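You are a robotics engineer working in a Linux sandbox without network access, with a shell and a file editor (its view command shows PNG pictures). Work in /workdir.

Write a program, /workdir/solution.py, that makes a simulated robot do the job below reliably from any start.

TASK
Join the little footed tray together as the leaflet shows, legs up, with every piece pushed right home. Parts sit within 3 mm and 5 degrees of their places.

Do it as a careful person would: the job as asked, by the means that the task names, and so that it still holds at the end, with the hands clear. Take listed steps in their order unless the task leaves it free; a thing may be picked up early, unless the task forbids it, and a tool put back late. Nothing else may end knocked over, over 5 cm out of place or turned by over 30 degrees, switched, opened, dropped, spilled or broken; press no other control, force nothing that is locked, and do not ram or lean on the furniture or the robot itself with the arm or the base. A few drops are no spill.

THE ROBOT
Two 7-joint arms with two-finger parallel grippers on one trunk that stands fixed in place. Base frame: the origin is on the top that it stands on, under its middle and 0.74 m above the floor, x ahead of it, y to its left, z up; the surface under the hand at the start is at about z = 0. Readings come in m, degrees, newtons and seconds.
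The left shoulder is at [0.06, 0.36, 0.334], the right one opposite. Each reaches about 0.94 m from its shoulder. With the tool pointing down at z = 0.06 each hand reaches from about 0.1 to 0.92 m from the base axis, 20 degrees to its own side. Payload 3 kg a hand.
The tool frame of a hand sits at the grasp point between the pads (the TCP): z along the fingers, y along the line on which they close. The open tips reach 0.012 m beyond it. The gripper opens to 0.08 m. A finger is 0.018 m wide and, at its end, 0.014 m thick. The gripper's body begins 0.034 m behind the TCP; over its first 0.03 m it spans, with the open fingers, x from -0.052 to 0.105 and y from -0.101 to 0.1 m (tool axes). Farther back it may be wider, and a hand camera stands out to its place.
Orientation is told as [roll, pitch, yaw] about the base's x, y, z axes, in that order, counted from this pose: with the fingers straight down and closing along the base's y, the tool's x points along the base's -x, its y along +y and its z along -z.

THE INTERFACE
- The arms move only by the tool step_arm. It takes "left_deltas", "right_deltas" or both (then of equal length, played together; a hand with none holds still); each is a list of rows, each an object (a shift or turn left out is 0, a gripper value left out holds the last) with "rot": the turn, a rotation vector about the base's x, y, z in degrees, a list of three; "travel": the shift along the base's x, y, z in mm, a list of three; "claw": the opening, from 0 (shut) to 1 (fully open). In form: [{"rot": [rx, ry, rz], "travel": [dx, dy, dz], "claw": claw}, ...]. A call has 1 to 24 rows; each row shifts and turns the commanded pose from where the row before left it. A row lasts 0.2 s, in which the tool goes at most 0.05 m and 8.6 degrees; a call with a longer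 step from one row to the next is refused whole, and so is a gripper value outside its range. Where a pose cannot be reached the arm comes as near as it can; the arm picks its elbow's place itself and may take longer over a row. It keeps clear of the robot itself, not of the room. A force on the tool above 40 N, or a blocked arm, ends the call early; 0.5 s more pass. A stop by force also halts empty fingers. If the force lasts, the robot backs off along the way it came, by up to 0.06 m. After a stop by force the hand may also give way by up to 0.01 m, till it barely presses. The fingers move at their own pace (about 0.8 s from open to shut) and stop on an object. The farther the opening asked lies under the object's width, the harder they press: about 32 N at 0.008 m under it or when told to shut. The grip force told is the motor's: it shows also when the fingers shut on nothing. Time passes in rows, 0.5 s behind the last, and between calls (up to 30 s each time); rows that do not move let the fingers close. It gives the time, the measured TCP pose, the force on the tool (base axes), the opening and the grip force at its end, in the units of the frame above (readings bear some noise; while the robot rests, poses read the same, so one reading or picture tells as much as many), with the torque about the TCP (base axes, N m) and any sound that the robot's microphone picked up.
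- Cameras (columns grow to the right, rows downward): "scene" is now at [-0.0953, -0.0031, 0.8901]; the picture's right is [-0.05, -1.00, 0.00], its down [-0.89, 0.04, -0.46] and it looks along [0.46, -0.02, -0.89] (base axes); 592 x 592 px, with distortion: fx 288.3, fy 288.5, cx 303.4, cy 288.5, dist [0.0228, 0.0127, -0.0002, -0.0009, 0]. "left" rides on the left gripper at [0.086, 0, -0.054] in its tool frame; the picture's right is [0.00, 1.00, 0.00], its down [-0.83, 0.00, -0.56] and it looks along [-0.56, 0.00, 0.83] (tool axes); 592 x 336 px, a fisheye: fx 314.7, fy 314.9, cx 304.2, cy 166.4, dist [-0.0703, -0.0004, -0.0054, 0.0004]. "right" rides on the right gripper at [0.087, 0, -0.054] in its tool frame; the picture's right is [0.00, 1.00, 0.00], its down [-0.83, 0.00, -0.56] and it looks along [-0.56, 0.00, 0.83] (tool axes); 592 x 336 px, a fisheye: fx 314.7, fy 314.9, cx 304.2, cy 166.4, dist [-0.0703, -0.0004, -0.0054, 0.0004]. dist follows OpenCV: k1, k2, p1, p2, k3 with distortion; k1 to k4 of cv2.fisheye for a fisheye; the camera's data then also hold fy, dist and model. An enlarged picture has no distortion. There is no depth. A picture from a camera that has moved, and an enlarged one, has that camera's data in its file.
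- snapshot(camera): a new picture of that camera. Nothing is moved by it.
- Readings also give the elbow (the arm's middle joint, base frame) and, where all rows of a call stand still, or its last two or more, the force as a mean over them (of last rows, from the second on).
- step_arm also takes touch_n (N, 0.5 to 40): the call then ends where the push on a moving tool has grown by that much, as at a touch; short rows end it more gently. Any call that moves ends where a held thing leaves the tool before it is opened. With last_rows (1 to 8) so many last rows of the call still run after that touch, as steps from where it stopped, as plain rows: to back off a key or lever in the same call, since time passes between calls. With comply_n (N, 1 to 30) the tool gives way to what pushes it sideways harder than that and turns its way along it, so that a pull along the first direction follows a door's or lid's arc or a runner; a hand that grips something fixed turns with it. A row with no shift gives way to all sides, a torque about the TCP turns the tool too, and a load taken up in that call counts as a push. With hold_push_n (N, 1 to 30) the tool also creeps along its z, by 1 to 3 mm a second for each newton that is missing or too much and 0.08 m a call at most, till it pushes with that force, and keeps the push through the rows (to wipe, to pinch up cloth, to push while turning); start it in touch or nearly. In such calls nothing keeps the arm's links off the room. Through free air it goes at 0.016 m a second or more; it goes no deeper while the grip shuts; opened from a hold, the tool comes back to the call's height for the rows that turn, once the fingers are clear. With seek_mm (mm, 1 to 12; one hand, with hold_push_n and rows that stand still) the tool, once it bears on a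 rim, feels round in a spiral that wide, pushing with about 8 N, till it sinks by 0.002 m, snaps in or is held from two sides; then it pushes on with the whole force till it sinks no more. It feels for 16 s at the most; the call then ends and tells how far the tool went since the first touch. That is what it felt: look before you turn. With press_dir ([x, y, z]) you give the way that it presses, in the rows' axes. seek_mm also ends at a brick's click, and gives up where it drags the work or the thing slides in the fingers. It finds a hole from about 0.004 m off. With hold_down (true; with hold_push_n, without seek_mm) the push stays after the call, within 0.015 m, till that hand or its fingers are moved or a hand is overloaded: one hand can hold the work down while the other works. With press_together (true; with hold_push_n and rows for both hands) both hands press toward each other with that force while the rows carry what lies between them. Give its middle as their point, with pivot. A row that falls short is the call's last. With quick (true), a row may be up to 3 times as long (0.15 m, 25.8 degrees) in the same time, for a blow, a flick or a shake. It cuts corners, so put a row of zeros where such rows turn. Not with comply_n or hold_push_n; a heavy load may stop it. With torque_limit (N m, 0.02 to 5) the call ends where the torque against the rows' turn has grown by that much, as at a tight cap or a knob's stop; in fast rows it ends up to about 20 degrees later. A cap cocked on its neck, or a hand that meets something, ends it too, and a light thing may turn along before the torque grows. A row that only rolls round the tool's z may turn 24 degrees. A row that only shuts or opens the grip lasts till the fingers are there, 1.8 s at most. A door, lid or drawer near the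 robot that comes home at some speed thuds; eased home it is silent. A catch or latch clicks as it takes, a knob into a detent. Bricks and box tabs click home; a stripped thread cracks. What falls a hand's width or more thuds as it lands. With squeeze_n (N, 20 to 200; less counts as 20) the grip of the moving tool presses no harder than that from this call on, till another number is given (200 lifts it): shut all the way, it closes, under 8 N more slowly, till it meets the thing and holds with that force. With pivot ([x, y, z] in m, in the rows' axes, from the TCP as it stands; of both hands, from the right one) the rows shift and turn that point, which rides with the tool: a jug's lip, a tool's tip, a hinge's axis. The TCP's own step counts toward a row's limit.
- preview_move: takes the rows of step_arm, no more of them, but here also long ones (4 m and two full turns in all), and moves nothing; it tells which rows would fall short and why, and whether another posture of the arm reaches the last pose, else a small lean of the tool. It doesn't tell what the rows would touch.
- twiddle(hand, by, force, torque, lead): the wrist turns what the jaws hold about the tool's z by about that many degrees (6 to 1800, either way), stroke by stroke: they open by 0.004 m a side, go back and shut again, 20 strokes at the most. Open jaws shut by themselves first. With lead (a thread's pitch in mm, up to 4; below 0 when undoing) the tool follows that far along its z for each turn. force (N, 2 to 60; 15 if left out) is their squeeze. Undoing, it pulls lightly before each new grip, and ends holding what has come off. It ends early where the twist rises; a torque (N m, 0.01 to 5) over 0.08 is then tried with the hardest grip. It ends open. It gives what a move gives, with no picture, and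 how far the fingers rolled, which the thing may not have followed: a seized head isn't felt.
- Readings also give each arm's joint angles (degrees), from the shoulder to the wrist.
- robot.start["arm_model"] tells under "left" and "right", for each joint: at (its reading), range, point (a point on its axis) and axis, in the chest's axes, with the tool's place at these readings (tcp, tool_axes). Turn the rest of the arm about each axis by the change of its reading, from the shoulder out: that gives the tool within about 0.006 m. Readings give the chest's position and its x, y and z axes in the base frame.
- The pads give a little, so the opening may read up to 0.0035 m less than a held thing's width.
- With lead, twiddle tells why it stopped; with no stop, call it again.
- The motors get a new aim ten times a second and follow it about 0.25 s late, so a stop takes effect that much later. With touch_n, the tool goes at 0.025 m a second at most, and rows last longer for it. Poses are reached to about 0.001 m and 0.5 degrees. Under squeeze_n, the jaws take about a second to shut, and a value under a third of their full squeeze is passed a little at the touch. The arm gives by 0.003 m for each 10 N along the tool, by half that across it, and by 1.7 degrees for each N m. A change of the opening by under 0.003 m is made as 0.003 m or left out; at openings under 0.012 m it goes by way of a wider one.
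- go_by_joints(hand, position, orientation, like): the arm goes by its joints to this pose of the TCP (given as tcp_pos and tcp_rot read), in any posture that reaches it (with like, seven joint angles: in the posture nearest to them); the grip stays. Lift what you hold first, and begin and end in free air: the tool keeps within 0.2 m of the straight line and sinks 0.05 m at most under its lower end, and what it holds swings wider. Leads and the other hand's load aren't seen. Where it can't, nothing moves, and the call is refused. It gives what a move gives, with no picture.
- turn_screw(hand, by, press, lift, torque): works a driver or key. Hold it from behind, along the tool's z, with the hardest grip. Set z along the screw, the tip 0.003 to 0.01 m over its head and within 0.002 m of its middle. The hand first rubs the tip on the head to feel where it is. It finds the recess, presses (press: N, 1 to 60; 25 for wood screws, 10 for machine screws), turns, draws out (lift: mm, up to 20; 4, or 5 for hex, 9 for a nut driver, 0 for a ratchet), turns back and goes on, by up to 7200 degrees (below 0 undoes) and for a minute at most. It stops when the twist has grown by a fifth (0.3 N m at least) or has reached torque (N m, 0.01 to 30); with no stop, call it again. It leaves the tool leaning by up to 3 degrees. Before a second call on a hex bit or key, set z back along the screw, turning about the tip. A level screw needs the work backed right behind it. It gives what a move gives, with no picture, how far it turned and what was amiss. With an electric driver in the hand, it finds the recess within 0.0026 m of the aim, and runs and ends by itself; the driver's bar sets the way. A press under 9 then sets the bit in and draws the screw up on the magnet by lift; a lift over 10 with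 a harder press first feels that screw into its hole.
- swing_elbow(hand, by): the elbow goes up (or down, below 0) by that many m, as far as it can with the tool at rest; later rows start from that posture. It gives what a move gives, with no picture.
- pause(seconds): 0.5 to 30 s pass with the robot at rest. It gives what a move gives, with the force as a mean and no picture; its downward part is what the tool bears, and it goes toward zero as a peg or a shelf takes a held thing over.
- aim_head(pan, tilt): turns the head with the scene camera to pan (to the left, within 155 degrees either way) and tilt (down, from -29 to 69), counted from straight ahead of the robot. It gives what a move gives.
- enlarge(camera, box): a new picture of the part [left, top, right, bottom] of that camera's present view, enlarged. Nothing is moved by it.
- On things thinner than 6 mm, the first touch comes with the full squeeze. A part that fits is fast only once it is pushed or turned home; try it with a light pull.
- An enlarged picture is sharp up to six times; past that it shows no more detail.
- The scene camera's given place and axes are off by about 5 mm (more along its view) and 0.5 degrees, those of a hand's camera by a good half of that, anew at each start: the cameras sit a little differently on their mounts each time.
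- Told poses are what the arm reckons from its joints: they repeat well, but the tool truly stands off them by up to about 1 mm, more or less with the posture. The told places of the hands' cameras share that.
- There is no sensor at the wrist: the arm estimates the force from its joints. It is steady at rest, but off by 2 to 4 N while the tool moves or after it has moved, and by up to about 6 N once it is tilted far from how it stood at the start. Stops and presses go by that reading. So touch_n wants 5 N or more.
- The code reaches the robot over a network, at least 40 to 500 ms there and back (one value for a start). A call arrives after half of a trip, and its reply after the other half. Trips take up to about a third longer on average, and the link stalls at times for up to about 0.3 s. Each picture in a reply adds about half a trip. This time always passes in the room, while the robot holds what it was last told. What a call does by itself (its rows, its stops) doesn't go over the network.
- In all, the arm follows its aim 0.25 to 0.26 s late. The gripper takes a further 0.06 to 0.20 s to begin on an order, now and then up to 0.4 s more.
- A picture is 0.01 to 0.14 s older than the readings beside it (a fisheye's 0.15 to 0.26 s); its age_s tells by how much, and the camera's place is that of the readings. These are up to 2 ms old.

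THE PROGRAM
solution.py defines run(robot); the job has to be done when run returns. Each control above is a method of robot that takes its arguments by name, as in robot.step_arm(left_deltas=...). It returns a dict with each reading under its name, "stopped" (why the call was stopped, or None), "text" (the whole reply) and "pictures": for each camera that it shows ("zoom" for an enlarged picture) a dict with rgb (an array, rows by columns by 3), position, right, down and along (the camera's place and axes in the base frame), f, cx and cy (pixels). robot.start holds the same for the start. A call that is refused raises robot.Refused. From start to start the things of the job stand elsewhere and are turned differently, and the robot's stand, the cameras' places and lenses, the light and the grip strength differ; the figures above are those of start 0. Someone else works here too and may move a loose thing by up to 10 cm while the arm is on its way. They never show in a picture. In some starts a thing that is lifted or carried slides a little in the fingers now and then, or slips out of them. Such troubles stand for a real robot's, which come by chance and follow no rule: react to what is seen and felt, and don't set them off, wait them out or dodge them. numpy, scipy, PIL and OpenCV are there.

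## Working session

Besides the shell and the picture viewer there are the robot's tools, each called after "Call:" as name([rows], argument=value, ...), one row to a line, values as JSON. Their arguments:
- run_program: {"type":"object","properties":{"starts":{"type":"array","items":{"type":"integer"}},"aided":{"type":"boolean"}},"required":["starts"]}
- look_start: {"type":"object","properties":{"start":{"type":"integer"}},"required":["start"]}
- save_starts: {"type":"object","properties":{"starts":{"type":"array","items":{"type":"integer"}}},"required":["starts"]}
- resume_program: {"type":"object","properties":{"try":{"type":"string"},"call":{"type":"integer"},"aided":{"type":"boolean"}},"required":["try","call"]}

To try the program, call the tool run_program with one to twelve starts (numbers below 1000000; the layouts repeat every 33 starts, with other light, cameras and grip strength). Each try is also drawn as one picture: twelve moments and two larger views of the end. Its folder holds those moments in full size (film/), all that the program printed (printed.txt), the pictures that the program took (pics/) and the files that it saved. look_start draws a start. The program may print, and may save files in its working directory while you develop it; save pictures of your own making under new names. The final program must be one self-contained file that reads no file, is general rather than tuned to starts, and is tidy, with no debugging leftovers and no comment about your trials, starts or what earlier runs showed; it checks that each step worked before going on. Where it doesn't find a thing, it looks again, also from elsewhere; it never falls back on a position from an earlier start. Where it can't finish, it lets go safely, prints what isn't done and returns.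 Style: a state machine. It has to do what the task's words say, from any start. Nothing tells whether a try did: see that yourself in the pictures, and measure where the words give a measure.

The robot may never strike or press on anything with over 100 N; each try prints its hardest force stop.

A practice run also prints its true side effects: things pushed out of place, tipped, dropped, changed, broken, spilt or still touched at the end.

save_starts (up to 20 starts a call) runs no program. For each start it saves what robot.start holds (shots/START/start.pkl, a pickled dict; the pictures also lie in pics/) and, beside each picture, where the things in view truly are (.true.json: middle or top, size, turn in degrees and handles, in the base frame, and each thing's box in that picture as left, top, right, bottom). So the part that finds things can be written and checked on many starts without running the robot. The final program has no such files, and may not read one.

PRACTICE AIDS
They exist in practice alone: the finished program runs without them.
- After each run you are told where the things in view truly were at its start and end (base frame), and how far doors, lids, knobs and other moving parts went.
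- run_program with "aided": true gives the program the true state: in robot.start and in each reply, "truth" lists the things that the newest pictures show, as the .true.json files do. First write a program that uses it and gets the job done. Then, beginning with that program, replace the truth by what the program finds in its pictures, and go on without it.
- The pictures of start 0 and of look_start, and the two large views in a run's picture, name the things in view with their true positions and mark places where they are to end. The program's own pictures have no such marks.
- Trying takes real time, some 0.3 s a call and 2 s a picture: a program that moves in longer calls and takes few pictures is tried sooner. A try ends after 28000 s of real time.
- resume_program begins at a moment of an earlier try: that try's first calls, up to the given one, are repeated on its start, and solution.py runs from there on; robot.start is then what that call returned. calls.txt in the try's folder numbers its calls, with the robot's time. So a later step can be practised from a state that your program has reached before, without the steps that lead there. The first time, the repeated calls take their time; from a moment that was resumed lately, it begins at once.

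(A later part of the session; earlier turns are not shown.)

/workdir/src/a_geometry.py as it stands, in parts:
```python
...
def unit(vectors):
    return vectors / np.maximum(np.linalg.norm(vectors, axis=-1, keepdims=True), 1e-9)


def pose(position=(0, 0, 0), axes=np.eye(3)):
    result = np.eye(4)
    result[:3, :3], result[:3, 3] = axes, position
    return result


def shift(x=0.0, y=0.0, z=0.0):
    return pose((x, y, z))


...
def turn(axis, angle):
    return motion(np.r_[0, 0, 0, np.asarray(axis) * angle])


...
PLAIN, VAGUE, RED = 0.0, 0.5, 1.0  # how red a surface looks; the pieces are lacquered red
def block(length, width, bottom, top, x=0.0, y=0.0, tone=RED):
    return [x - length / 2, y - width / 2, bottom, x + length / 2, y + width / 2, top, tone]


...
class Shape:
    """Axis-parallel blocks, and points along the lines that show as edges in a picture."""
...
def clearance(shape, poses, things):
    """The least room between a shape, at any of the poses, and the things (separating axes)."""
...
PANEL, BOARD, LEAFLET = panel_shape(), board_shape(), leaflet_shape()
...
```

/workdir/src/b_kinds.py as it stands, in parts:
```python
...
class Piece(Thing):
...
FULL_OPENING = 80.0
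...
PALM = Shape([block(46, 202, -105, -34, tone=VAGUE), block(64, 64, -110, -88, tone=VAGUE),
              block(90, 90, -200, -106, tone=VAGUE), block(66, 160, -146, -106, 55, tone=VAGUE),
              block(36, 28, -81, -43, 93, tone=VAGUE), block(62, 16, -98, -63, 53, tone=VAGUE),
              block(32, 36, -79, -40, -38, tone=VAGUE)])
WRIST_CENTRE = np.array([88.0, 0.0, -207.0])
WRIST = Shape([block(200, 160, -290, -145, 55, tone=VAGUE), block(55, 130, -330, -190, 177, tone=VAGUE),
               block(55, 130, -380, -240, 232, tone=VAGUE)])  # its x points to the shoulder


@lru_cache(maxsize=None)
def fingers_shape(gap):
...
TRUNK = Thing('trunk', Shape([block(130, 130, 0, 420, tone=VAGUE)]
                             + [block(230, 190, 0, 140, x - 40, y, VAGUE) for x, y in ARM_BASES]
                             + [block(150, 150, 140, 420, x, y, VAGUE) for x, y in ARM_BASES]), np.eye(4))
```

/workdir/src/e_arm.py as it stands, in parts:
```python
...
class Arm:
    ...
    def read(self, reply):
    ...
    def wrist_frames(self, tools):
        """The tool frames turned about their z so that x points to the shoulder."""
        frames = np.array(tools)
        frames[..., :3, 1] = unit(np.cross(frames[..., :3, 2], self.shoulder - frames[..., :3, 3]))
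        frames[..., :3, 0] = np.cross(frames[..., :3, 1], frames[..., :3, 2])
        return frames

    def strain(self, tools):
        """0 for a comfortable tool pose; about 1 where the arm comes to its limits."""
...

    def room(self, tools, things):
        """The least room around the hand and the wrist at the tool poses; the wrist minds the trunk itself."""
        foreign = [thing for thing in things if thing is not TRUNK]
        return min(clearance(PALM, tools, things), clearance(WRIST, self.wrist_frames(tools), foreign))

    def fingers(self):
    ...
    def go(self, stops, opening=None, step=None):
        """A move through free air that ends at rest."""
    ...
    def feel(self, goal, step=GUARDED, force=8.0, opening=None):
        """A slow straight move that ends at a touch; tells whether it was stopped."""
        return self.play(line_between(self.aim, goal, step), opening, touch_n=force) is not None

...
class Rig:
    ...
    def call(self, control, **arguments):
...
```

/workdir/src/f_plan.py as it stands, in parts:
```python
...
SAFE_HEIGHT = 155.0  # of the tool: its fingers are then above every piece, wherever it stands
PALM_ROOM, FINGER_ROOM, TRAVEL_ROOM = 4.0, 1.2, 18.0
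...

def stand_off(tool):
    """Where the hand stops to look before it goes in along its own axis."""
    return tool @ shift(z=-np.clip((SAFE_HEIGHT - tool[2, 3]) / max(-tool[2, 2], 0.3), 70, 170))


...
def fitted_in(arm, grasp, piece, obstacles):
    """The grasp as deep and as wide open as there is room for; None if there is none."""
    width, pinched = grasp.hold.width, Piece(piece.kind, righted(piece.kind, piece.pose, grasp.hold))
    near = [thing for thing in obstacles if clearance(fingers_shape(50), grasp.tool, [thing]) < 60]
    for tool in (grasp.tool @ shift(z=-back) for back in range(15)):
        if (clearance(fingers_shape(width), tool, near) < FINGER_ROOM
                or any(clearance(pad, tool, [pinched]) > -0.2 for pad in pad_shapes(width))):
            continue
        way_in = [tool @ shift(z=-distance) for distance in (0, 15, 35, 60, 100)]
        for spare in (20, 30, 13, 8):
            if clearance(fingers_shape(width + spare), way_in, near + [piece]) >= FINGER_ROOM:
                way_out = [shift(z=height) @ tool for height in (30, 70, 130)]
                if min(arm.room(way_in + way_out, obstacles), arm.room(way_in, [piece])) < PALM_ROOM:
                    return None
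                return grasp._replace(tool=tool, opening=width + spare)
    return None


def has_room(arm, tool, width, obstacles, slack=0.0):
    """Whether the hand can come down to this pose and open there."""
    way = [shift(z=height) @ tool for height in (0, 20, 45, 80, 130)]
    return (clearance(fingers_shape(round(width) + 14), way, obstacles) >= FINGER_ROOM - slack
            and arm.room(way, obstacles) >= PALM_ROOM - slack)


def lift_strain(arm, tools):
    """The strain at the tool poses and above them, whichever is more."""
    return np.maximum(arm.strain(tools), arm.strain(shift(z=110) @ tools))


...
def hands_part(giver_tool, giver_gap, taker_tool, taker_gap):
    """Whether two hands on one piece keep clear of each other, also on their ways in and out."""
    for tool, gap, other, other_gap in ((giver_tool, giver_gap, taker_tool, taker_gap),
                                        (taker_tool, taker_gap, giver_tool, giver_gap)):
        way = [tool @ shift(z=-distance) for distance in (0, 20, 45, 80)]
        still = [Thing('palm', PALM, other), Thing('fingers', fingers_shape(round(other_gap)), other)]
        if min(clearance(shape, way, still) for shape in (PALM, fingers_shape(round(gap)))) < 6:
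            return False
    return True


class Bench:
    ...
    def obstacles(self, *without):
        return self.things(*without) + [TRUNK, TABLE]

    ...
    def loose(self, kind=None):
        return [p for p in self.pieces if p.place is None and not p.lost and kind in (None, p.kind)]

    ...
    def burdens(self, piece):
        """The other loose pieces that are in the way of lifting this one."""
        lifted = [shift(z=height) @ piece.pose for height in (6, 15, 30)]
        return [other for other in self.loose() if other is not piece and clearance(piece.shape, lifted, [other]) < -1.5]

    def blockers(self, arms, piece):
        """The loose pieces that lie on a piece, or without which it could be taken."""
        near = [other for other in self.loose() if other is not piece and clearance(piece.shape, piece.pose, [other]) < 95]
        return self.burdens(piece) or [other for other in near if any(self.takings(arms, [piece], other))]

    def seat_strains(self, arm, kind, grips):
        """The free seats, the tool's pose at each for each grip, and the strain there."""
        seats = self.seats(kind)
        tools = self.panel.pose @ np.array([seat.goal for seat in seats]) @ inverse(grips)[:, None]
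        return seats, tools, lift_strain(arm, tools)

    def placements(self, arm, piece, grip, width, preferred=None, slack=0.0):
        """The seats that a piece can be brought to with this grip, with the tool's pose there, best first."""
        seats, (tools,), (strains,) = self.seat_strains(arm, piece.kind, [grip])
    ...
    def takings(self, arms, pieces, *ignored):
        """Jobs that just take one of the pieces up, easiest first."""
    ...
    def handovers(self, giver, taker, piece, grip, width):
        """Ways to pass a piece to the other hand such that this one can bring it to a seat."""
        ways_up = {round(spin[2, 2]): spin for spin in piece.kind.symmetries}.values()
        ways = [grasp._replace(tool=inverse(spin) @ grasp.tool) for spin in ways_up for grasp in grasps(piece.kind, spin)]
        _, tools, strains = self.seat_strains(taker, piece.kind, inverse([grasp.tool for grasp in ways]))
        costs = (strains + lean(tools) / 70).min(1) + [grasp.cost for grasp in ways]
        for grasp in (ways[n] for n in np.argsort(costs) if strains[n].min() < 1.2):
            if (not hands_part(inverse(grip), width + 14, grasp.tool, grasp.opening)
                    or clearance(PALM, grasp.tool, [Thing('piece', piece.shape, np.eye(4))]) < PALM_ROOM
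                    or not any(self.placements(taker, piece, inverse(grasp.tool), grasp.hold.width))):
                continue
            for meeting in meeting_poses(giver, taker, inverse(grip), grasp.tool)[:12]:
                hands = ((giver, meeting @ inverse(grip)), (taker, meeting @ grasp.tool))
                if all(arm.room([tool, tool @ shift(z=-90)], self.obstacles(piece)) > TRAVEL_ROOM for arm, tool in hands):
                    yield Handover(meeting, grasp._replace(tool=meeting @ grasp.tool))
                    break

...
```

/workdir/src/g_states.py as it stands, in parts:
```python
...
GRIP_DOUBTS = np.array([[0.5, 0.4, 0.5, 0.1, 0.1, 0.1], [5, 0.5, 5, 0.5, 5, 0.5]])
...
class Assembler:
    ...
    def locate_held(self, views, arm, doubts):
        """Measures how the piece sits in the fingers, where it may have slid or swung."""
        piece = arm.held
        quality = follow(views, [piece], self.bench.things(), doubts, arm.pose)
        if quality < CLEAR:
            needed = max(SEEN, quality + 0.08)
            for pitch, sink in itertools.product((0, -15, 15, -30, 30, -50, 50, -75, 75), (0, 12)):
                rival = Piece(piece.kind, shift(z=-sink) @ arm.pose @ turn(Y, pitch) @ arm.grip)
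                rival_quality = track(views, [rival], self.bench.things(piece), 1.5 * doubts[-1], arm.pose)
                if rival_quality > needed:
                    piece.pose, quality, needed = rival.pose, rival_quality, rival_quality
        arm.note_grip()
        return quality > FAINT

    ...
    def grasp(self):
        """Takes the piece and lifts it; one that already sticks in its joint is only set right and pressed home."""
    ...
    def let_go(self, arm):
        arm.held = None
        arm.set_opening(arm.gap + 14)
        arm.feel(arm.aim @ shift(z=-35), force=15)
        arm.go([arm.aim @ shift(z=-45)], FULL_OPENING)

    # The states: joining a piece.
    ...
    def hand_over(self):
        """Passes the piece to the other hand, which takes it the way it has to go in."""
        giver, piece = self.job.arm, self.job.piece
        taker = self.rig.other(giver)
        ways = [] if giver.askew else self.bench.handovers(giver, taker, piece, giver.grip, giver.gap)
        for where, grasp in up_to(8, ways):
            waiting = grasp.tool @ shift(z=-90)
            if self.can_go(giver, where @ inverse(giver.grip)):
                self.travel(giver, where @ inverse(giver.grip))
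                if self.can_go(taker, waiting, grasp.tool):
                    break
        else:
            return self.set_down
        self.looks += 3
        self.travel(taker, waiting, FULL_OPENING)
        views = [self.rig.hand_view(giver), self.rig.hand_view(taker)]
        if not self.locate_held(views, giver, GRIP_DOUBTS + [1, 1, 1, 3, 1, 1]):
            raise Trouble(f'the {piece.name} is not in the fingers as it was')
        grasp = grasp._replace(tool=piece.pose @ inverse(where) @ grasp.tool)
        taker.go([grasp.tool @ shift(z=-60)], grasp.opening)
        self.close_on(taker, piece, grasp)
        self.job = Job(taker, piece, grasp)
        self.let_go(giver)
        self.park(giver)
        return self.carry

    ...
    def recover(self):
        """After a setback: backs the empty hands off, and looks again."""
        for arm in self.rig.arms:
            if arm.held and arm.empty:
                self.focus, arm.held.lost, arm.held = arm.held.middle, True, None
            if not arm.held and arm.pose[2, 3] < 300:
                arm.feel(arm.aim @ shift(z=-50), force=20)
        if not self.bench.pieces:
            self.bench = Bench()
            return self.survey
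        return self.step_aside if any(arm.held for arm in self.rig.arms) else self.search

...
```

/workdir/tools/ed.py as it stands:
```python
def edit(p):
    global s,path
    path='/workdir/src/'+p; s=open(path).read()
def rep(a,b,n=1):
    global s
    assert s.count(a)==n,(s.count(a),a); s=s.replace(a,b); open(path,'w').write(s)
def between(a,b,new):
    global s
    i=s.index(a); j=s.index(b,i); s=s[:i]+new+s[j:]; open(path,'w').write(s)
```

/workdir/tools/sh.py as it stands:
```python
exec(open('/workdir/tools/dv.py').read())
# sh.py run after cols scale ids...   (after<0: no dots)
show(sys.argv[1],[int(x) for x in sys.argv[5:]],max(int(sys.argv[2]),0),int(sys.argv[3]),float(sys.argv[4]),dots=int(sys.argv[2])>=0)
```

View /workdir/view/a.png

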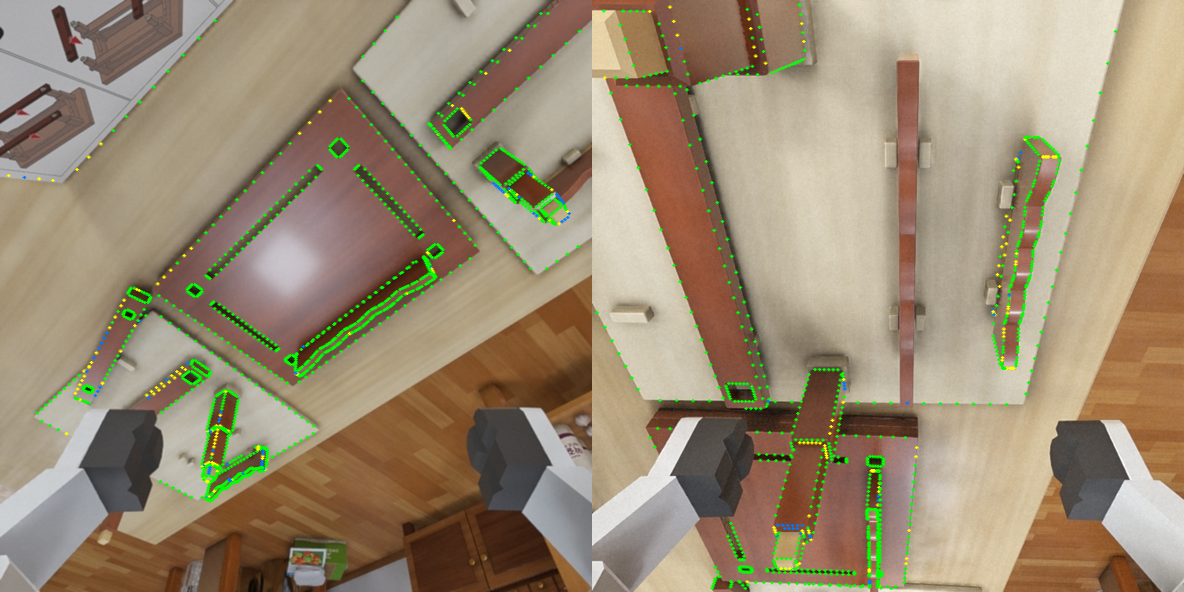

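```bash
cd /workdir && for s in 38 44 42 36; do echo == $s; grep -n "Setback\|DROP\|Joined\|^\[drag\|^\[set_down\|^\[hand_over" runs/028_start$s/log.txt | cut -c1-150; done
```

```text
== 38
76:Setback: the right arm was stopped: stopped in row 4 (right hand): the held thing left the tool; the commanded pose is now the measured one.
119:Setback: the left arm was stopped: stopped in row 4 (left hand): the held thing left the tool; the commanded pose is now the measured one.
191:Joined a long apron.
223:[drag] t=269 cpu=63 right long apron cost 0.00 open 0 place None
287:[hand_over] t=366 cpu=70 
310:Setback: the long apron is not in the fingers as it was.
319:[hand_over] t=399 cpu=74 
342:Setback: the long apron is not in the fingers as it was.
351:[hand_over] t=429 cpu=76 
374:Setback: the long apron is not in the fingers as it was.
383:[hand_over] t=459 cpu=80 
406:Setback: the long apron is not in the fingers as it was.
415:[hand_over] t=489 cpu=83 
417:Setback: the right arm was stopped: stopped in row 20 (right hand): the held thing left the tool; the commanded pose is now the measured one.
425:[hand_over] t=500 cpu=83 
448:Setback: the long apron is not in the fingers as it was.
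520:[drag] t=600 cpu=118 left panel cost 0.00 open 0 place None
597:[hand_over] t=721 cpu=126 
607:DROP long apron [500.9  21.1 191.9] [-170.1   20.3   72.3] gap 0.0
608:Setback: the left arm was stopped: test drop of a long apron.
692:[hand_over] t=869 cpu=144 
748:Joined a long apron.
795:DROP short apron [612.4 -43.3 149.2] [179.8  -0.  -90.3] gap 0.0
796:Setback: the right arm was stopped: test drop of a short apron.
905:Joined a short apron.
990:Joined a short apron.
1039:Setback: the left arm was stopped: stopped in row 4 (left hand): the held thing left the tool; the commanded pose is now the measured one.
1152:Joined a leg.
1164:DROP leg [ 606.3 -143.   180.1] [179.8  -0.3 -90.4] gap 0.0
1165:Setback: the right arm was stopped: test drop of a leg.
1290:Joined a leg.
1331:Joined a leg.
1332:Setback: a joined leg is not where it was.
1429:[hand_over] t=1586 cpu=218 
1467:Joined a leg.
1551:Joined a stretcher.
1600:Joined a stretcher.
1687:Joined a foot runner.
1728:Joined a foot runner.
== 44
77:DROP long apron [601.2 -99.4 179.9] [-179.8   -0.3 -103.5] gap 0.0
78:Setback: the right arm was stopped: test drop of a long apron.
150:Joined a long apron.
194:[hand_over] t=254 cpu=42 
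232:Joined a long apron.
307:Joined a short apron.
348:Joined a short apron.
424:Joined a leg.
465:Joined a leg.
478:DROP leg [548.9 -99.1 154.8] [ 179.9   -0.1 -109. ] gap 0.0
479:Setback: the right arm was stopped: test drop of a leg.
605:Joined a leg.
640:Setback: the right arm was stopped: it fell short.
770:Joined a stretcher.
812:Joined a stretcher.
871:DROP foot runner [ 443.8 -258.5  179.5] [179.4   0.2 -85.9] gap 0.0
872:Setback: the right arm was stopped: test drop of a foot runner.
992:Joined a foot runner.
1004:[hand_over] t=1170 cpu=115 
1005:[set_down] t=1170 cpu=115 
1106:Joined a foot runner.
== 42
104:Joined a long apron.
178:Joined a long apron.
224:DROP short apron [502.1 143.  177.4] [ 179.6    0.1 -178.6] gap 0.0
225:Setback: the left arm was stopped: test drop of a short apron.
336:Joined a short apron.
350:DROP short apron [ 612.5 -163.3  200.2] [ 179.8    0.  -132.5] gap 0.0
351:Setback: the right arm was stopped: test drop of a short apron.
429:Setback: the fingers missed the short apron.
501:DROP short apron [486.8 -63.1 155.4] [-179.8   -0.1 -178.4] gap 0.0
502:Setback: the right arm was stopped: test drop of a short apron.
591:[hand_over] t=651 cpu=95 
662:Joined a short apron.
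740:Joined a short apron.
816:Joined a leg.
857:Joined a leg.
898:Joined a leg.
939:Joined a leg.
1023:Joined a stretcher.
1064:Joined a stretcher.
1168:Joined a foot runner.
1210:Joined a foot runner.
== 36
104:Joined a long apron.
176:Joined a long apron.
219:DROP short apron [627.7 203.  113.7] [-179.9   -0.1   69.1] gap 0.0
220:Setback: the left arm was stopped: test drop of a short apron.
298:DROP short apron [ 539.7 -113.   200.1] [ 179.9    0.6 -178.1] gap 0.0
299:Setback: the right arm was stopped: test drop of a short apron.
368:[drag] t=425 cpu=95 left short apron cost 0.00 open 0 place None
432:[drag] t=511 cpu=111 left short apron cost 0.00 open 0 place None
496:[drag] t=602 cpu=128 right short apron cost 0.00 open 0 place None
557:[drag] t=666 cpu=144 right short apron cost 0.00 open 0 place None
621:[drag] t=748 cpu=161 left short apron cost 0.00 open 0 place None
684:[drag] t=828 cpu=171 right short apron cost 0.00 open 0 place None
744:[drag] t=908 cpu=181 right short apron cost 0.00 open 0 place None
815:[hand_over] t=1013 cpu=189 
898:Joined a short apron.
901:[drag] t=1118 cpu=193 left short apron cost 0.00 open 0 place None
976:[hand_over] t=1217 cpu=201 
1013:Joined a short apron.
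1059:DROP leg [605.4  95.3 180.2] [180.   -0.4  92. ] gap 0.0
1060:Setback: the left arm was stopped: test drop of a leg.
1175:Joined a leg.
1217:Joined a leg.
1258:Joined a leg.
1299:Joined a leg.
1382:Joined a stretcher.
1423:Joined a stretcher.
1508:Joined a foot runner.
1519:Setback: the foot runner does not come up freely.
1614:Joined a foot runner.
```

```bash
cd /workdir && sed -n '272,330p;415,452p' runs/028_start38/log.txt | cut -c1-190; echo; sed -n 630,645p runs/028_start44/log.txt | cut -c1-250;  echo; sed -n 1510,1545p runs/028_start36/log.txt | cut -c1-200
```

```text
   track foot runner 1 q 0.75 [ 0.5  0.4 -0.2 -0.  -0.   0. ] sd 0.8
   track foot runner 1 q 0.76 [ 0.7  0.3 -0.4 -1.5 -0.1  0. ] sd 3.0
   track foot runner 1 q 0.80 [-1.3 -0.9 -1.4  0.   0.  -0. ] sd 0.8
   track foot runner 1 q 0.81 [-1.3 -1.3 -1.6  2.7 -0.   0.1] sd 3.0
[choose] t=334 cpu=69 
[approach] t=347 cpu=70 right long apron cost 0.80 open 53 place None
   pic 34 right
   track long apron 1 q 0.77 [ 0.6  0.2  0.1 -0.1 -0.  -0.1] sd 0.8
   track long apron 1 q 0.78 [ 0.6 -0.1  0.3 -0.2 -0.  -0.2] sd 5.0
[grasp] t=355 cpu=70 
    r [ 658.  -477.2  155.2] [  0.2 -30.   91.7] F[-0.7  0.2 -0.4] gap 52.4 j[-20  29   2] 
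    r [ 655.8 -402.    25.3] [  0.2 -29.9  91.7] F[-1.8 -0.5  0.1] gap 52.4 j[-17  41   7] 
    r [ 655.8 -402.2   25.4] [  0.2 -29.9  91.7] F[-1.7 -0.6  0.2] gap 31.2 j[-17  41   7] 
    r [ 655.8 -401.9   45.6] [  0.2 -29.9  91.7] F[-1.4 -0.5 -2.3] gap 31.2 j[-17  39   7] 
[carry] t=366 cpu=70 
[hand_over] t=366 cpu=70 
   pic 35 right
   pic 36 left
   track long apron 1 q 0.28 [ 0.4 -0.6  2.8 -5.3  0.1  0.6] sd 1.5
   track long apron 1 q 0.30 [ 3.4  0.8  2.6 -0.3 -0.2  0.8] sd 6.0
   track long apron 1 q 0.30 [ 3.4  0.8  2.5 -0.4 -0.2  0.9] sd 9.0
   track long apron 1 q 0.24 [ 6.1  0.7 -7.  -0.9  0.1 -0.3] sd 9.0
   track long apron 1 q 0.32 [ 3.3  0.4  2.8 -1.8 14.3  1.5] sd 9.0
   track long apron 1 q 0.24 [-14.8  -1.2   3.9   3.4  15.1  -1.9] sd 9.0
   track long apron 1 q 0.27 [  0.3  -0.1   4.4  -0.9 -15.   -1.5] sd 9.0
   track long apron 1 q 0.17 [ 10.1   1.1   4.5 -11.4   5.2   4.9] sd 9.0
   track long apron 1 q 0.16 [ 9.2  1.5  2.6 -1.4  5.1 -0.5] sd 9.0
   track long apron 1 q 0.19 [-4.1 -0.9 -6.3  2.2  1.2  0.8] sd 9.0
   track long apron 1 q 0.21 [ 2.4 -0.2  6.9 -3.7 -2.2 -0.4] sd 9.0
   track long apron 1 q 0.22 [-19.9   4.9  16.4  -4.   -1.7   0.8] sd 9.0
   track long apron 1 q 0.14 [13.1  1.9 -7.3  6.3 -0.  -0.5] sd 9.0
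   track long apron 1 q 0.13 [ -1.1  -0.  -20.7  -0.1  -3.6  -1.3] sd 9.0
   track long apron 1 q 0.10 [-7.1  0.3 -1.7 -0.6  1.6 -0.2] sd 9.0
   track long apron 1 q 0.14 [-7.2 -0.3  0.9  6.7 -0.7  0.8] sd 9.0
   track long apron 1 q 0.13 [-3.5  1.3 -8.5  6.4  6.6 -1.7] sd 9.0
   track long apron 1 q 0.13 [ 7.2 -2.6 10.2  1.5 10.8 -0.6] sd 9.0
   track long apron 1 q 0.16 [-2.   1.8 -4.7  1.1 -5.6 -0.4] sd 9.0
   track long apron 1 q 0.15 [-0.3 -1.5 -9.8  2.1 -0.2  0.1] sd 9.0
Setback: the long apron is not in the fingers as it was.
[recover] t=382 cpu=73 
    l [444.  203.4 316. ] [-41.1 -19.8 -57.4] F[-0.1  0.6 -0.6] gap 79.8 j[-10  -9  15] 
[step_aside] t=388 cpu=73 
    r [414.5  56.8 243.1] [-45.1  -0.1 143.7] F[-1.3 -1.4 -2.5] gap 31.2 j[115   8 -58] 
   pic 37 scene
   track panel 2 q 0.80 [1.1 1.2 0.  0.  0.  0.1] sd 0.8
   track panel 2 q 0.80 [ 1.4  1.3 -0.4  0.1 -0.   0.1] sd 5.0
[carry] t=399 cpu=74 
[hand_over] t=399 cpu=74 
   pic 38 right
   pic 39 left
   track long apron 1 q 0.24 [-0.   0.3 -1.4  2.9  0.2  0.3] sd 1.5
   track long apron 1 q 0.26 [ 3.2  0.1  5.8 -0.1 -0.4  0.7] sd 6.0
   track long apron 1 q 0.28 [ 3.7  0.1  5.2 -0.2 -0.3  0.9] sd 9.0
   track long apron 1 q 0.25 [ 8.6 -1.5 -5.4 -1.6  0.3 -4.6] sd 9.0
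   track long apron 1 q 0.29 [ 3.9  0.   4.6 -2.8 14.6  1.5] sd 9.0
   track long apron 1 q 0.24 [-10.8   2.2   4.5   2.1  14.8   3.2] sd 9.0
   track long apron 1 q 0.25 [  5.9  -1.6   4.1  -1.  -14.7  -4.2] sd 9.0
   track long apron 1 q 0.27 [12.6 -0.9  6.7 -4.9  7.1  3. ] sd 9.0
   track long apron 1 q 0.18 [ 5.6 -3.1 10.5  6.2  2.  -1. ] sd 9.0
[hand_over] t=489 cpu=83 
    r [414.9  56.7 244.1] [-45.    0.3 143.5] F[-1.2 -1.3 -1.1] gap 20.1 j[114   8 -56] heard: thud | stopped in row 20 (right hand): the held thing left the tool; the commanded pose is now 
Setback: the right arm was stopped: stopped in row 20 (right hand): the held thing left the tool; the commanded pose is now the measured one.
[recover] t=494 cpu=83 
[step_aside] t=494 cpu=83 
    r [414.8  56.7 244. ] [-45.    0.2 143.5] F[-1.1 -1.1 -1.2] gap 0.0 j[114   8 -56] 
   pic 47 scene
   track panel 2 q 0.83 [-0.3  0.3  0.4  0.   0.  -0. ] sd 0.8
   track panel 2 q 0.83 [-0.5  0.3  0.6  0.   0.   0. ] sd 5.0
[carry] t=500 cpu=83 
[hand_over] t=500 cpu=83 
   pic 48 right
   pic 49 left
   track long apron 1 q 0.12 [-1.1  0.1  0.4  0.2  0.6  0.4] sd 1.5
   track long apron 1 q 0.13 [ 4.7  0.9  8.1 -0.8 -8.3  0.8] sd 6.0
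   track long apron 1 q 0.19 [  3.1   0.9   8.   -2.9 -11.4  -0.3] sd 9.0
   track long apron 1 q 0.17 [ 1.8  0.2 -4.2  1.1  3.6  2.8] sd 9.0
   track long apron 1 q 0.22 [ 1.6  0.3  5.5 -4.8 -3.6  0.7] sd 9.0
   track long apron 1 q 0.13 [-5.7  2.4 -4.4  5.8 16.3  1.3] sd 9.0
   track long apron 1 q 0.18 [ 5.2  1.5 -4.5 -5.5 -3.4  0.5] sd 9.0
   track long apron 1 q 0.19 [  5.3  -0.3 -15.4  -2.3  -8.1  -0.5] sd 9.0
   track long apron 1 q 0.25 [ 1.1  2.2 -2.5 -1.5 -0.5 -1.2] sd 9.0
   track long apron 1 q 0.16 [-4.6 -3.  -6.8  2.1 12.6  0.4] sd 9.0
   track long apron 1 q 0.25 [ 6.   0.8 10.2  5.6  1.8  0.9] sd 9.0
   track long apron 1 q 0.27 [24.6 -1.9 -2.4 -4.5 -3.8 -0.3] sd 9.0
   track long apron 1 q 0.21 [-1.3 -3.4  0.  -2.1  3.9 -0.4] sd 9.0
   track long apron 1 q 0.09 [-3.4  0.1 -1.9  1.7  1.1  1.1] sd 9.0
   track long apron 1 q 0.23 [-1.1 -1.9 -1.4  2.9 -2.1  1.5] sd 9.0
   track long apron 1 q 0.19 [ 3.1  1.9  6.8 -1.7 12.8  0.4] sd 9.0
   track long apron 1 q 0.15 [-6.4  1.6 -2.4  6.7  9.  -3.1] sd 9.0
   track long apron 1 q 0.14 [-0.3 -0.1  0.1  3.2  3.1 -1.2] sd 9.0
   track long apron 1 q 0.13 [-4.3  1.3  6.5 -5.6 -7.4 -2.4] sd 9.0
   track long apron 1 q 0.15 [  1.7   0.7  -2.7   0.3 -14.7  -1.5] sd 9.0
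Setback: the long apron is not in the fingers as it was.
[recover] t=513 cpu=86 
    l [523.  197.2 319.7] [-41.2 -20.  -54.3] F[-0.7 -1.2  1.4] gap 79.8 j[-8  3 13] 
    r [471.   36.3 275.2] [-45.1   0.3 146.6] F[-1.9 -0.4 -1.5] gap 0.0 j[ 96   3 -45] 
[search] t=521 cpu=86 

      off [0.24, -0.1, 11.03, -0.23, 0.02, 0.1] view 161
    r [ 557.5 -102.3  119.6] [-78.1  89.6 -97. ] F[-4.3  3.3  3.8] gap 15.3 j[-2 77 27] 
      off [0.23, -0.12, 11.13, -0.23, 0.02, 0.2] view 161
    r [ 557.2 -102.7  108.3] [ -94.8   89.7 -113.7] F[-2.9  4.1  7.7] gap 15.3 j[-1 79 27] 
      off [-0.19, -0.31, -0.15, -0.11, 0.1, 0.2] view 161
   height left -0.1
[press] t=770 cpu=75 
[release] t=771 cpu=75 
    r [ 575.1 -108.4  107.6] [-114.1   89.5 -133.1] F[-4.   3.5  2.8] gap 29.3 j[-1 93 41] right hand out of reach, approached as far as the arm can: row 2 (row 2: the arm is stretched; short by 0.005 m and 0.0 degrees)
    r [ 574.9 -109.3  108. ] [ -83.4   89.7 -102.3] F[-3.5  3.4  4.6] gap 79.7 j[-5 94 54] right hand out of reach, approached as far as the arm can: row 1 (row 1: the arm is stretched; short by 0.022 m and 0.0 degrees)
Setback: the right arm was stopped: it fell short.
[recover] t=777 cpu=75 
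    r [ 576.4 -110.3  108.1] [-78.   89.6 -96.9] F[-4.   4.3  3.3] gap 79.7 j[-4 96 55] right hand out of reach, approached as far as the arm can: row 1 (row 1: the arm is stretched; short by 0.009 m and 0.0 degrees)
[search] t=778 cpu=75 
    straighten right [-58.6, -23.4, 0.5, 130.0, 0.3, 73.3, -0.1] None
   pic 72 left

[approach] t=1762 cpu=240 right foot runner cost 0.10 open 41 place 1
   pic 159 right
   track foot runner 1 q 0.81 [-0.3 -0.1  0.4 -0.  -0.   0. ] sd 0.8
   track foot runner 1 q 0.81 [-0.3 -0.2  0.5 -0.  -0.   0. ] sd 5.0
[grasp] t=1769 cpu=240 
    r [ 407.6 -483.4  154.6] [ -3.  -14.9 102.1] F[3.9 0.1 1. ] gap 42.0 j[-43  -8  20] 
    r [ 405.9 -446.8   24. ] [ -3.  -14.9 102.1] F[ 1.9 -0.8  3.3] gap 42.0 j[-43  19  26] 
    r [ 405.7 -446.8   24. ] [ -2.9 -14.9 102.1] F[ 2.1 -1.6  1.8] gap 21.4 j[-43  19  26] 
    r [ 406.  -447.5   43.7] [ -2.9 -14.9 102.1] F[ 2.3 -0.4  0.9] gap 0.0 j[-44  14  27] stopped in row 2 (right hand): the held thing left the tool; the commanded pose is now the measured one
Setback: the foot runner does not come up freely.
[recover] t=1779 cpu=240 
    r [ 406.  -460.5   92.1] [ -2.9 -14.9 102.1] F[ 1.8 -2.9 -0.7] gap 0.0 j[-45   3  27] 
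[search] t=1782 cpu=240 
   pic 160 right
   pic 161 right
   pic 162 right
   track board 1 q 0.77 [-0.2 -0.2  0.2 -0.   0.   0.1] sd 0.8
   track board 1 q 0.77 [-0.2 -0.2  0.2 -0.1  0.   0.1] sd 5.0
   hunt foot runner q 0.83 [ 403.1 -444.4   14.6] [  0.1   0.1 107.5] 4.0s
   track foot runner 1 q 0.15 [-1.5 -0.4  0.6 -0.  -0.  -0. ] sd 0.8
   track foot runner 1 q 0.44 [-2.5 -3.1  7.7  3.7  3.3 -5.6] sd 3.0
   track foot runner 1 q 0.39 [-0.8 -0.  -0.1 -0.   0.  -0. ] sd 0.8
   track foot runner 1 q 0.48 [-0.1 -0.5 -4.7 -8.8 -0.  -0.4] sd 3.0
[choose] t=1798 cpu=245 
[inspect] t=1798 cpu=245 
    straighten right [-57.3, -23.4, -0.7, 129.8, -0.2, 73.6, 0.1] None
   pic 163 right
   pic 164 right
   pic 165 right
   track panel 12 q 0.71 [ 0.6 -0.4 -0.4 -0.1  0.   0. ] sd 0.8
   track panel 12 q 0.71 [ 0.6 -0.4 -0.4 -0.1  0.   0. ] sd 5.0
   track board 1 q 0.91 [ 0.5  0.1 -0.1 -0.  -0.   0. ] sd 0.8
   track board 1 q 0.91 [ 0.6  0.1 -0.1 -0.  -0.   0. ] sd 5.0
   track board 1 q 0.85 [-0.2 -0.2 -0.1 -0.  -0.   0. ] sd 0.8
   track board 1 q 0.86 [-0.2 -0.2 -0.1 -0.1 -0.   0. ] sd 5.0
   track long apron 1 q 0.55 [ 0.4  0.1  0.7 -0.  -0.   0. ] sd 0.8
```

```bash
cd /workdir && python tools/sh.py 028_start38 0 3 1 34 35 36 && sed -n 660,745p runs/028_start38/log.txt | grep -v "track\|pic" | cut -c1-170
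```

```text
   misfit long apron xy 0.2 z -0.2..-0.2
[choose] t=836 cpu=142 
[approach] t=850 cpu=144 left long apron cost 0.00 open 53 place None
[grasp] t=860 cpu=144 
    l [456.7  12.9 155.8] [  -4.5    0.  -110.9] F[-1.3 -1.6  0.7] gap 52.8 j[-10  22  51] 
    l [448.7  16.2  43.6] [  -4.5    0.1 -110.9] F[-0.5 -2.4 -2. ] gap 52.8 j[ 1 35 37] 
    l [448.6  16.2  43.6] [  -4.5    0.1 -110.9] F[-0.5 -2.3 -2. ] gap 31.2 j[ 1 35 37] 
    l [448.4  16.1  63.7] [  -4.5    0.1 -110.9] F[ 0.8  0.1 -1.6] gap 31.2 j[-1 32 40] 
[carry] t=869 cpu=144 
[hand_over] t=869 cpu=144 
    r [502.9  62.2 229.7] [-47.3  -5.8 135.3] F[-1.7 -1.1 -1.4] gap 27.7 j[ 60  15 -11] 
    l [471.9 136.  257. ] [-45.3  -0.2 -38.7] F[-1.2 -1.  -1.2] gap 44.8 j[-60  12  76] 
    straighten left [-58.4, -23.5, 0.3, 130.0, 0.3, 73.3, 0.0] None
[carry] t=904 cpu=147 
[line_up] t=911 cpu=147 
[insert] t=912 cpu=148 
    r [457.6 -85.2 155.3] [ 0.1  0.6 -0.2] F[-0.4 -0.9 -1.9] gap 8.0 j[ 85  10 -49] 
      off [-0.12, 0.23, 118.41, 0.08, 0.24, 0.08] view 0
    r [457.6 -85.4  57.3] [ 0.   0.5 -0.2] F[-0.2 -0.3  0.7] gap 8.0 j[ 73  26 -33] 
      off [-0.08, -0.01, 20.47, -0.02, 0.14, 0.08] view 0
    r [457.3 -85.4  48.3] [ 0.   0.5 -0.2] F[-0.7 -0.2  0.7] gap 8.0 j[ 72  28 -32] 
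      off [-0.38, -0.01, 11.47, -0.02, 0.14, 0.08] view 0
    r [457.6 -85.3  48.4] [ 0.   0.5 -0.2] F[-0.4 -0.3  0.1] gap 8.0 j[ 72  28 -32] 
      off [-0.08, 0.09, 11.57, -0.02, 0.14, 0.08] view 0
    r [457.9 -85.3  36.9] [ 0.   0.3 -0.3] F[-1.5 -0.8  4.4] gap 8.0 j[ 71  30 -31] 
      off [0.31, 0.02, 0.2, -0.02, -0.06, -0.02] view 0
   height left 0.2
[press] t=923 cpu=148 
[release] t=925 cpu=148 
    r [457.5 -85.3  70.7] [ 0.1  0.4 -0.3] F[ 0.1  0.2 -2.2] gap 22.0 j[ 75  24 -36] 
```

View /workdir/view/a.png

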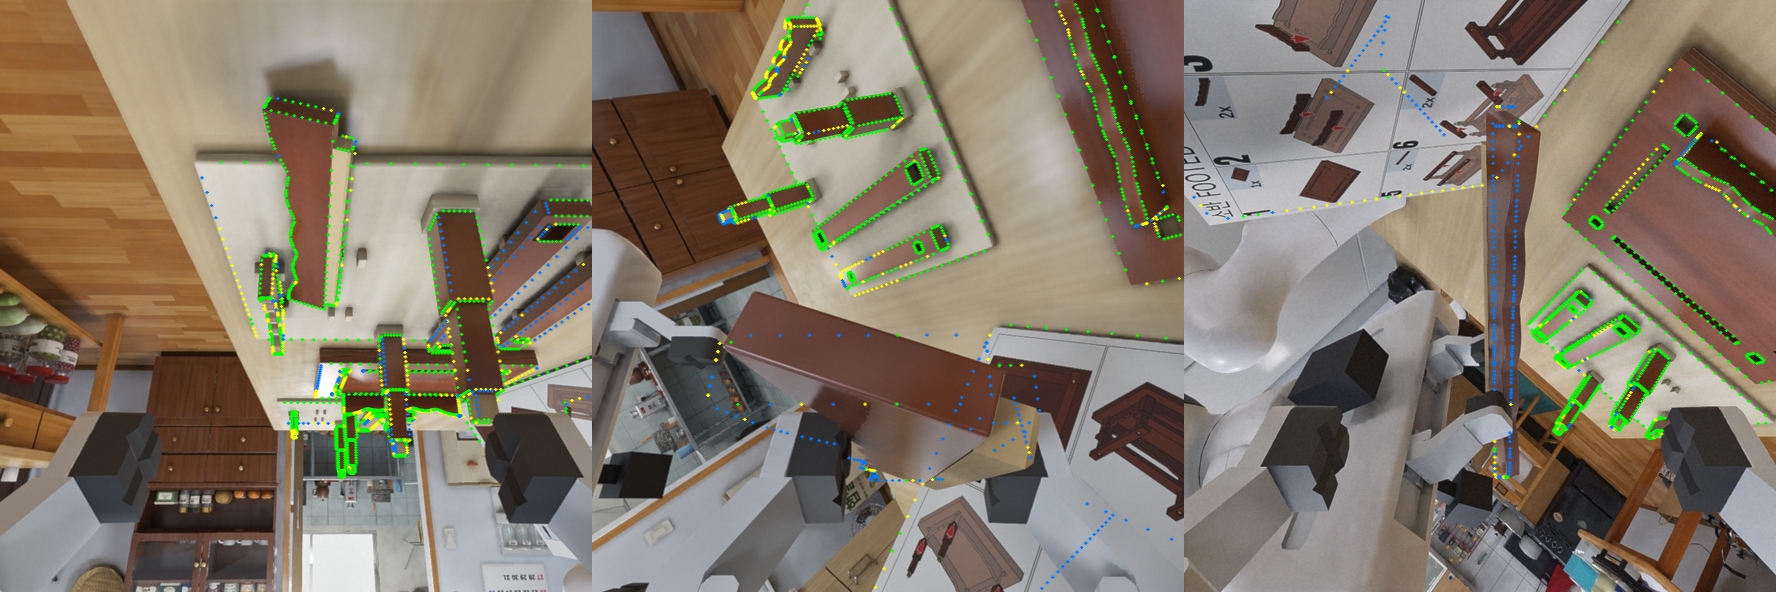

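```bash
cd /workdir && cp -r src src_v6 && cat > /tmp/e1.py <<'EOF'
exec(open('/workdir/tools/ed.py').read())
edit('b_kinds.py')
rep('''               block(55, 130, -380, -240, 232, tone=VAGUE)])  # its x points to the shoulder
''','''               block(55, 130, -380, -240, 232, tone=VAGUE)])  # its x points to the shoulder
UPPER_ARM, FOREARM = 327.0, 393.0
ELBOW = Shape([block(380, 180, -90, 90, tone=VAGUE)])  # of an arm that is stretched along x, with some spare
''')
edit('e_arm.py')
rep('''    def room(self, tools, things):
        """The least room around the hand and the wrist at the tool poses; the wrist minds the trunk itself."""
        foreign = [thing for thing in things if thing is not TRUNK]
        return min(clearance(PALM, tools, things), clearance(WRIST, self.wrist_frames(tools), foreign))
''','''    def elbow_frames(self, wrists):
        """Level frames at the elbow, if it stands upright, for a list of the wrist's frames."""
        spans = (wrists @ np.r_[WRIST_CENTRE, 1])[:, :3] - self.shoulder
        lengths, along = np.linalg.norm(spans, axis=1, keepdims=True), unit(spans)
        ahead = np.clip((UPPER_ARM ** 2 - FOREARM ** 2 + lengths ** 2) / (2 * lengths), -UPPER_ARM, UPPER_ARM)
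        elbows = self.shoulder + ahead * along + np.sqrt(UPPER_ARM ** 2 - ahead ** 2) * unit(Z - along * along[:, 2:])
        return [pose(elbow, np.c_[level, np.cross(Z, level), Z]) for elbow, level in zip(elbows, unit(along * [1, 1, 0]))]

    def room(self, tools, things):
        """The least room around the hand, the wrist and the elbow at the tool poses; the arm minds the trunk itself."""
        foreign, wrists = [thing for thing in things if thing is not TRUNK], self.wrist_frames(tools)
        tall = [thing for thing in foreign if thing.shape is LEAFLET]
        return min(clearance(PALM, tools, things), clearance(WRIST, wrists, foreign),
                   clearance(ELBOW, self.elbow_frames(wrists), tall))
''')
edit('f_plan.py')
rep('''    """Whether the hand can come down to this pose and open there."""
    way = [shift(z=height) @ tool for height in (0, 20, 45, 80, 130)]
''','''    """Whether the hand can come down to this pose, open there and back off."""
    way = [shift(z=height) @ tool for height in (0, 20, 45, 80, 130)] + [backed(tool, 35), backed(tool)]
''')
rep('''    """The strain at the tool poses and above them, whichever is more."""
    return np.maximum(arm.strain(tools), arm.strain(shift(z=110) @ tools))
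''','''    """The strain at the tool poses, above them and behind them, whichever is most."""
    return arm.strain([tools, shift(z=110) @ tools, backed(tools)]).max(0)
''')
rep('''def stand_off(tool):
    """Where the hand stops to look before it goes in along its own axis."""
    return tool @ shift(z=-np.clip((SAFE_HEIGHT - tool[2, 3]) / max(-tool[2, 2], 0.3), 70, 170))
''','''def backed(tool, distance=80.0):
    """The tool drawn back along its own axis; if not told otherwise, as far as it goes after letting go."""
    return tool @ shift(z=-distance)


def stand_off(tool):
    """Where the hand stops to look before it goes in along its own axis."""
    return backed(tool, np.clip((SAFE_HEIGHT - tool[2, 3]) / max(-tool[2, 2], 0.3), 70, 170))
''')
rep('''    for tool in (grasp.tool @ shift(z=-back) for back in range(15)):''','''    for tool in (backed(grasp.tool, distance) for distance in range(15)):''')
rep('''way_in = [tool @ shift(z=-distance) for distance in (0, 15, 35, 60, 100)]''','''way_in = [backed(tool, distance) for distance in (0, 15, 35, 60, 100)]''')
rep('''if min(arm.room(way_in + way_out, obstacles), arm.room(way_in, [piece])) < PALM_ROOM:''','''if min(arm.room(way_in + way_out + [stand_off(tool)], obstacles), arm.room(way_in, [piece])) < PALM_ROOM:''')
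rep('''way = [tool @ shift(z=-distance) for distance in (0, 20, 45, 80)]''','''way = [backed(tool, distance) for distance in (0, 20, 45, 80)]''')
rep('''arm.room([tool, tool @ shift(z=-90)], self.obstacles(piece))''','''arm.room([tool, backed(tool)], self.obstacles(piece))''')
between('''    def blockers(self''','''    def seat_strains''','''    def blockers(self, arms, piece):
        """The loose pieces that lie on a piece, or else the fewest without which it could be taken."""
        near = [other for other in self.loose()
                if other is not piece and clearance(piece.shape, piece.pose, [other]) < 95]
        found = self.burdens(piece)
        for count in (1, 2, 3):
            if not found and any(self.takings(arms, [piece], *near)):
                groups = [group for group in itertools.combinations(near, count)
                          if any(self.takings(arms, [piece], *group))]
                found = [other for other in near if any(other in group for group in groups)]
        return found

''')
edit('g_states.py')
rep('''            for pitch, sink in itertools.product((0, -15, 15, -30, 30, -50, 50, -75, 75), (0, 12)):
                rival = Piece(piece.kind, shift(z=-sink) @ arm.pose @ turn(Y, pitch) @ arm.grip)
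''','''            swings = [turn(Y, pitch) for pitch in (0, -15, 15, -30, 30, -50, 50, -75, 75)]
            swings += [turn(arm.grip[:3, :3] @ piece.kind.long_axis, roll) for roll in (-20, 20)]
            for swung, sink in itertools.product(swings, (0, 12)):
                rival = Piece(piece.kind, shift(z=-sink) @ arm.pose @ swung @ arm.grip)
''')
rep('''        arm.feel(arm.aim @ shift(z=-35), force=15)
        arm.go([arm.aim @ shift(z=-45)], FULL_OPENING)
''','''        clear = backed(arm.aim)
        arm.feel(backed(arm.aim, 35), force=15)
        arm.go([clear], FULL_OPENING)
''')
rep('''            waiting = grasp.tool @ shift(z=-90)
''','''            waiting = backed(grasp.tool, 90)
''')
rep('''taker.go([grasp.tool @ shift(z=-60)], grasp.opening)''','''taker.go([backed(grasp.tool, 60)], grasp.opening)''')
rep('''        if not self.locate_held(views, giver, GRIP_DOUBTS + [1, 1, 1, 3, 1, 1]):
''','''        if not self.locate_held(views, giver, GRIP_DOUBTS + [1, 1, 1, 3, 1, 1]):
            self.looks += 6
''')
rep('''        for arm in self.rig.arms:
            if arm.held and arm.empty:
                self.focus, arm.held.lost, arm.held = arm.held.middle, True, None
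            if not arm.held and arm.pose[2, 3] < 300:
                arm.feel(arm.aim @ shift(z=-50), force=20)
''','''        self.rig.call('pause', seconds=1.0)
        for arm in self.rig.arms:
            if arm.held and arm.empty:
                self.focus, arm.held.lost, arm.held = arm.held.middle, True, None
            if not arm.held and arm.pose[2, 3] < 300:
                ways_out = backed(arm.aim, 50), shift(z=50) @ arm.aim
                arm.feel(max(ways_out, key=lambda tool: min(arm.room([tool], self.bench.obstacles()), 0)), force=20)
''')
EOF
python /tmp/e1.py && grep -n "\.room(" src/*.py | cut -c1-170; cat t19.py; cat tools/mc.py
```

```text
src/f_plan.py:88:                if min(arm.room(way_in + way_out + [stand_off(tool)], obstacles), arm.room(way_in, [piece])) < PALM_ROOM:
src/f_plan.py:98:            and arm.room(way, obstacles) >= PALM_ROOM - slack)
src/f_plan.py:343:                if all(arm.room([tool, backed(tool)], self.obstacles(piece)) > TRAVEL_ROOM for arm, tool in hands):
src/f_plan.py:420:                    and min(arm.room([tool], self.obstacles()),
src/g_states.py:49:                    and arm.room(tools, obstacles) > TRAVEL_ROOM):
src/g_states.py:438:            if arm.room([tool], self.bench.obstacles(piece)) > 0 and self.can_go(arm, above, tool):
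src/g_states.py:469:                arm.feel(max(ways_out, key=lambda tool: min(arm.room([tool], self.bench.obstacles()), 0)), force=20)
src=open('/workdir/t4.py').read().split("if __name__")[0]; exec(src)
for n in map(int,sys.argv[1:]):
    A=Assembler(FakeRobot(n)); A.bench=b=truth_bench(n); out=[]
    while b.next_kind() and b.loose(b.next_kind()):
        j=next(b.jobs(A.rig.arms,b.loose(b.next_kind())),None)
        if not j: out.append('none'); break
        seat=next(b.placements(j.arm,j.piece,grip_of(j),j.grasp.hold.width,j.place),[None])[0]
        s=max(lift_strain(j.arm,np.array([j.grasp.tool,j.target])))
        tag='' if seat else 'DETOUR'
        seat=seat or b.seats(j.piece.kind)[0]
        out.append('%s%s%.1f'%(tag,j.arm.side[0],s))
        j.piece.place=seat.place; j.piece.pose=b.panel.pose@seat.goal
    print(n,' '.join(out),flush=True)
# mc.py first last : random drop poses -> which plan
import sys
src=open('/workdir/t4.py').read().split("if __name__")[0]; exec(src)
def rest(b,piece,xy,rng):
    ob=[t for t in b.obstacles(piece) if t is not TRUNK]; model=lengthwise(piece); yaw=rng.uniform(0,360)
    def at(z,r,p): return shift(xy[0],xy[1],z)@turn(Z,yaw)@turn(Y,p)@turn(X,r)@inverse(model)
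    ob=[t for t in ob if t is TABLE or np.linalg.norm(t.middle[:2]-xy)<330]
    def height(r,p):
        z=175.0
        for _ in range(40):
            c=clearance(piece.shape,at(z,r,p),ob)
            if c<0.15: break
            z-=c
        return z
    r=rng.choice([90,-90]) if 'apron' in piece.name else rng.choice([0,0,0,90]) ; p=0.0; z=height(r,p)
    if z<45 or rng.random()<1:
        for step in (16,8,8,4,4,2,1):
            for dr,dp in ((0,1),(0,-1),(2,0),(-2,0)):
                while abs(p+dp*step)<60:
                    z2=height(r+dr*step,p+dp*step)
                    if z2<z-0.05: z,r,p=z2,r+dr*step,p+dp*step
                    else: break
    return at(z,r,p)
def stage(n,k):
    A=Assembler(FakeRobot(n)); A.bench=b=truth_bench(n)
    for _ in range(k):
        kind=b.next_kind(); s=b.seats(kind)[0]; p=b.loose(kind)[0]; p.place=s.place; p.pose=b.panel.pose@s.goal
    return A,b
def classify(A,b,p):
    arms=A.rig.arms; j=next(b.jobs(arms,[p]),None)
    if not j: return 'NONE',j
    if j.grasp.hold is None: return 'drag',j
    grip=inverse(j.grasp.tool)@j.piece.pose; w=j.grasp.hold.width
    if j.piece is not p: return 'blocker',j
    if j.place is not None: return 'direct' if max(j.arm.strain(np.array([j.grasp.tool,j.target])))<1.3 else 'hard',j
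    return 'handover' if j.target[2,3]>150 else 'setdown',j
def case(i):
    rng=np.random.default_rng(i); n=int(rng.choice([0,2,3,4,5,6,7,8,9,11,12,13,16,17,18,19,22,25,26,27]))
    k=int(rng.integers(12)); A,b=stage(n,k); kind=b.next_kind(); p=b.loose(kind)[0]
    end=transform(b.panel.pose@b.seats(kind)[0].goal,p.shape.middle); xy=(p.middle+(end-p.middle)*rng.uniform(0,1))[:2]+rng.normal(0,35,2)
    return A,b,p,xy,rng,n,k
if __name__=='__main__':
  import os
  os.makedirs('/tmp/mc',exist_ok=True)
  for i in range(int(sys.argv[1]),int(sys.argv[2])):
    try: A,b,p,xy,rng,n,k=case(i)
    except Exception as e: continue
    f='/tmp/mc/%d.npy'%i
    if not os.path.exists(f): np.save(f,rest(b,p,xy,rng))
    p.pose=np.load(f); t=time.time()
    c,j=classify(A,b,p); L=p.pose@lengthwise(p)
    print(i,c,p.name.replace(' ','_'),'n',n,'k',k,'z %.0f slope %.0f'%(p.middle[2],90-angle_between(L[:3,0],Z)),'stray' if p in b.strays() else '-','%.1fs'%(time.time()-t),flush=True)
```

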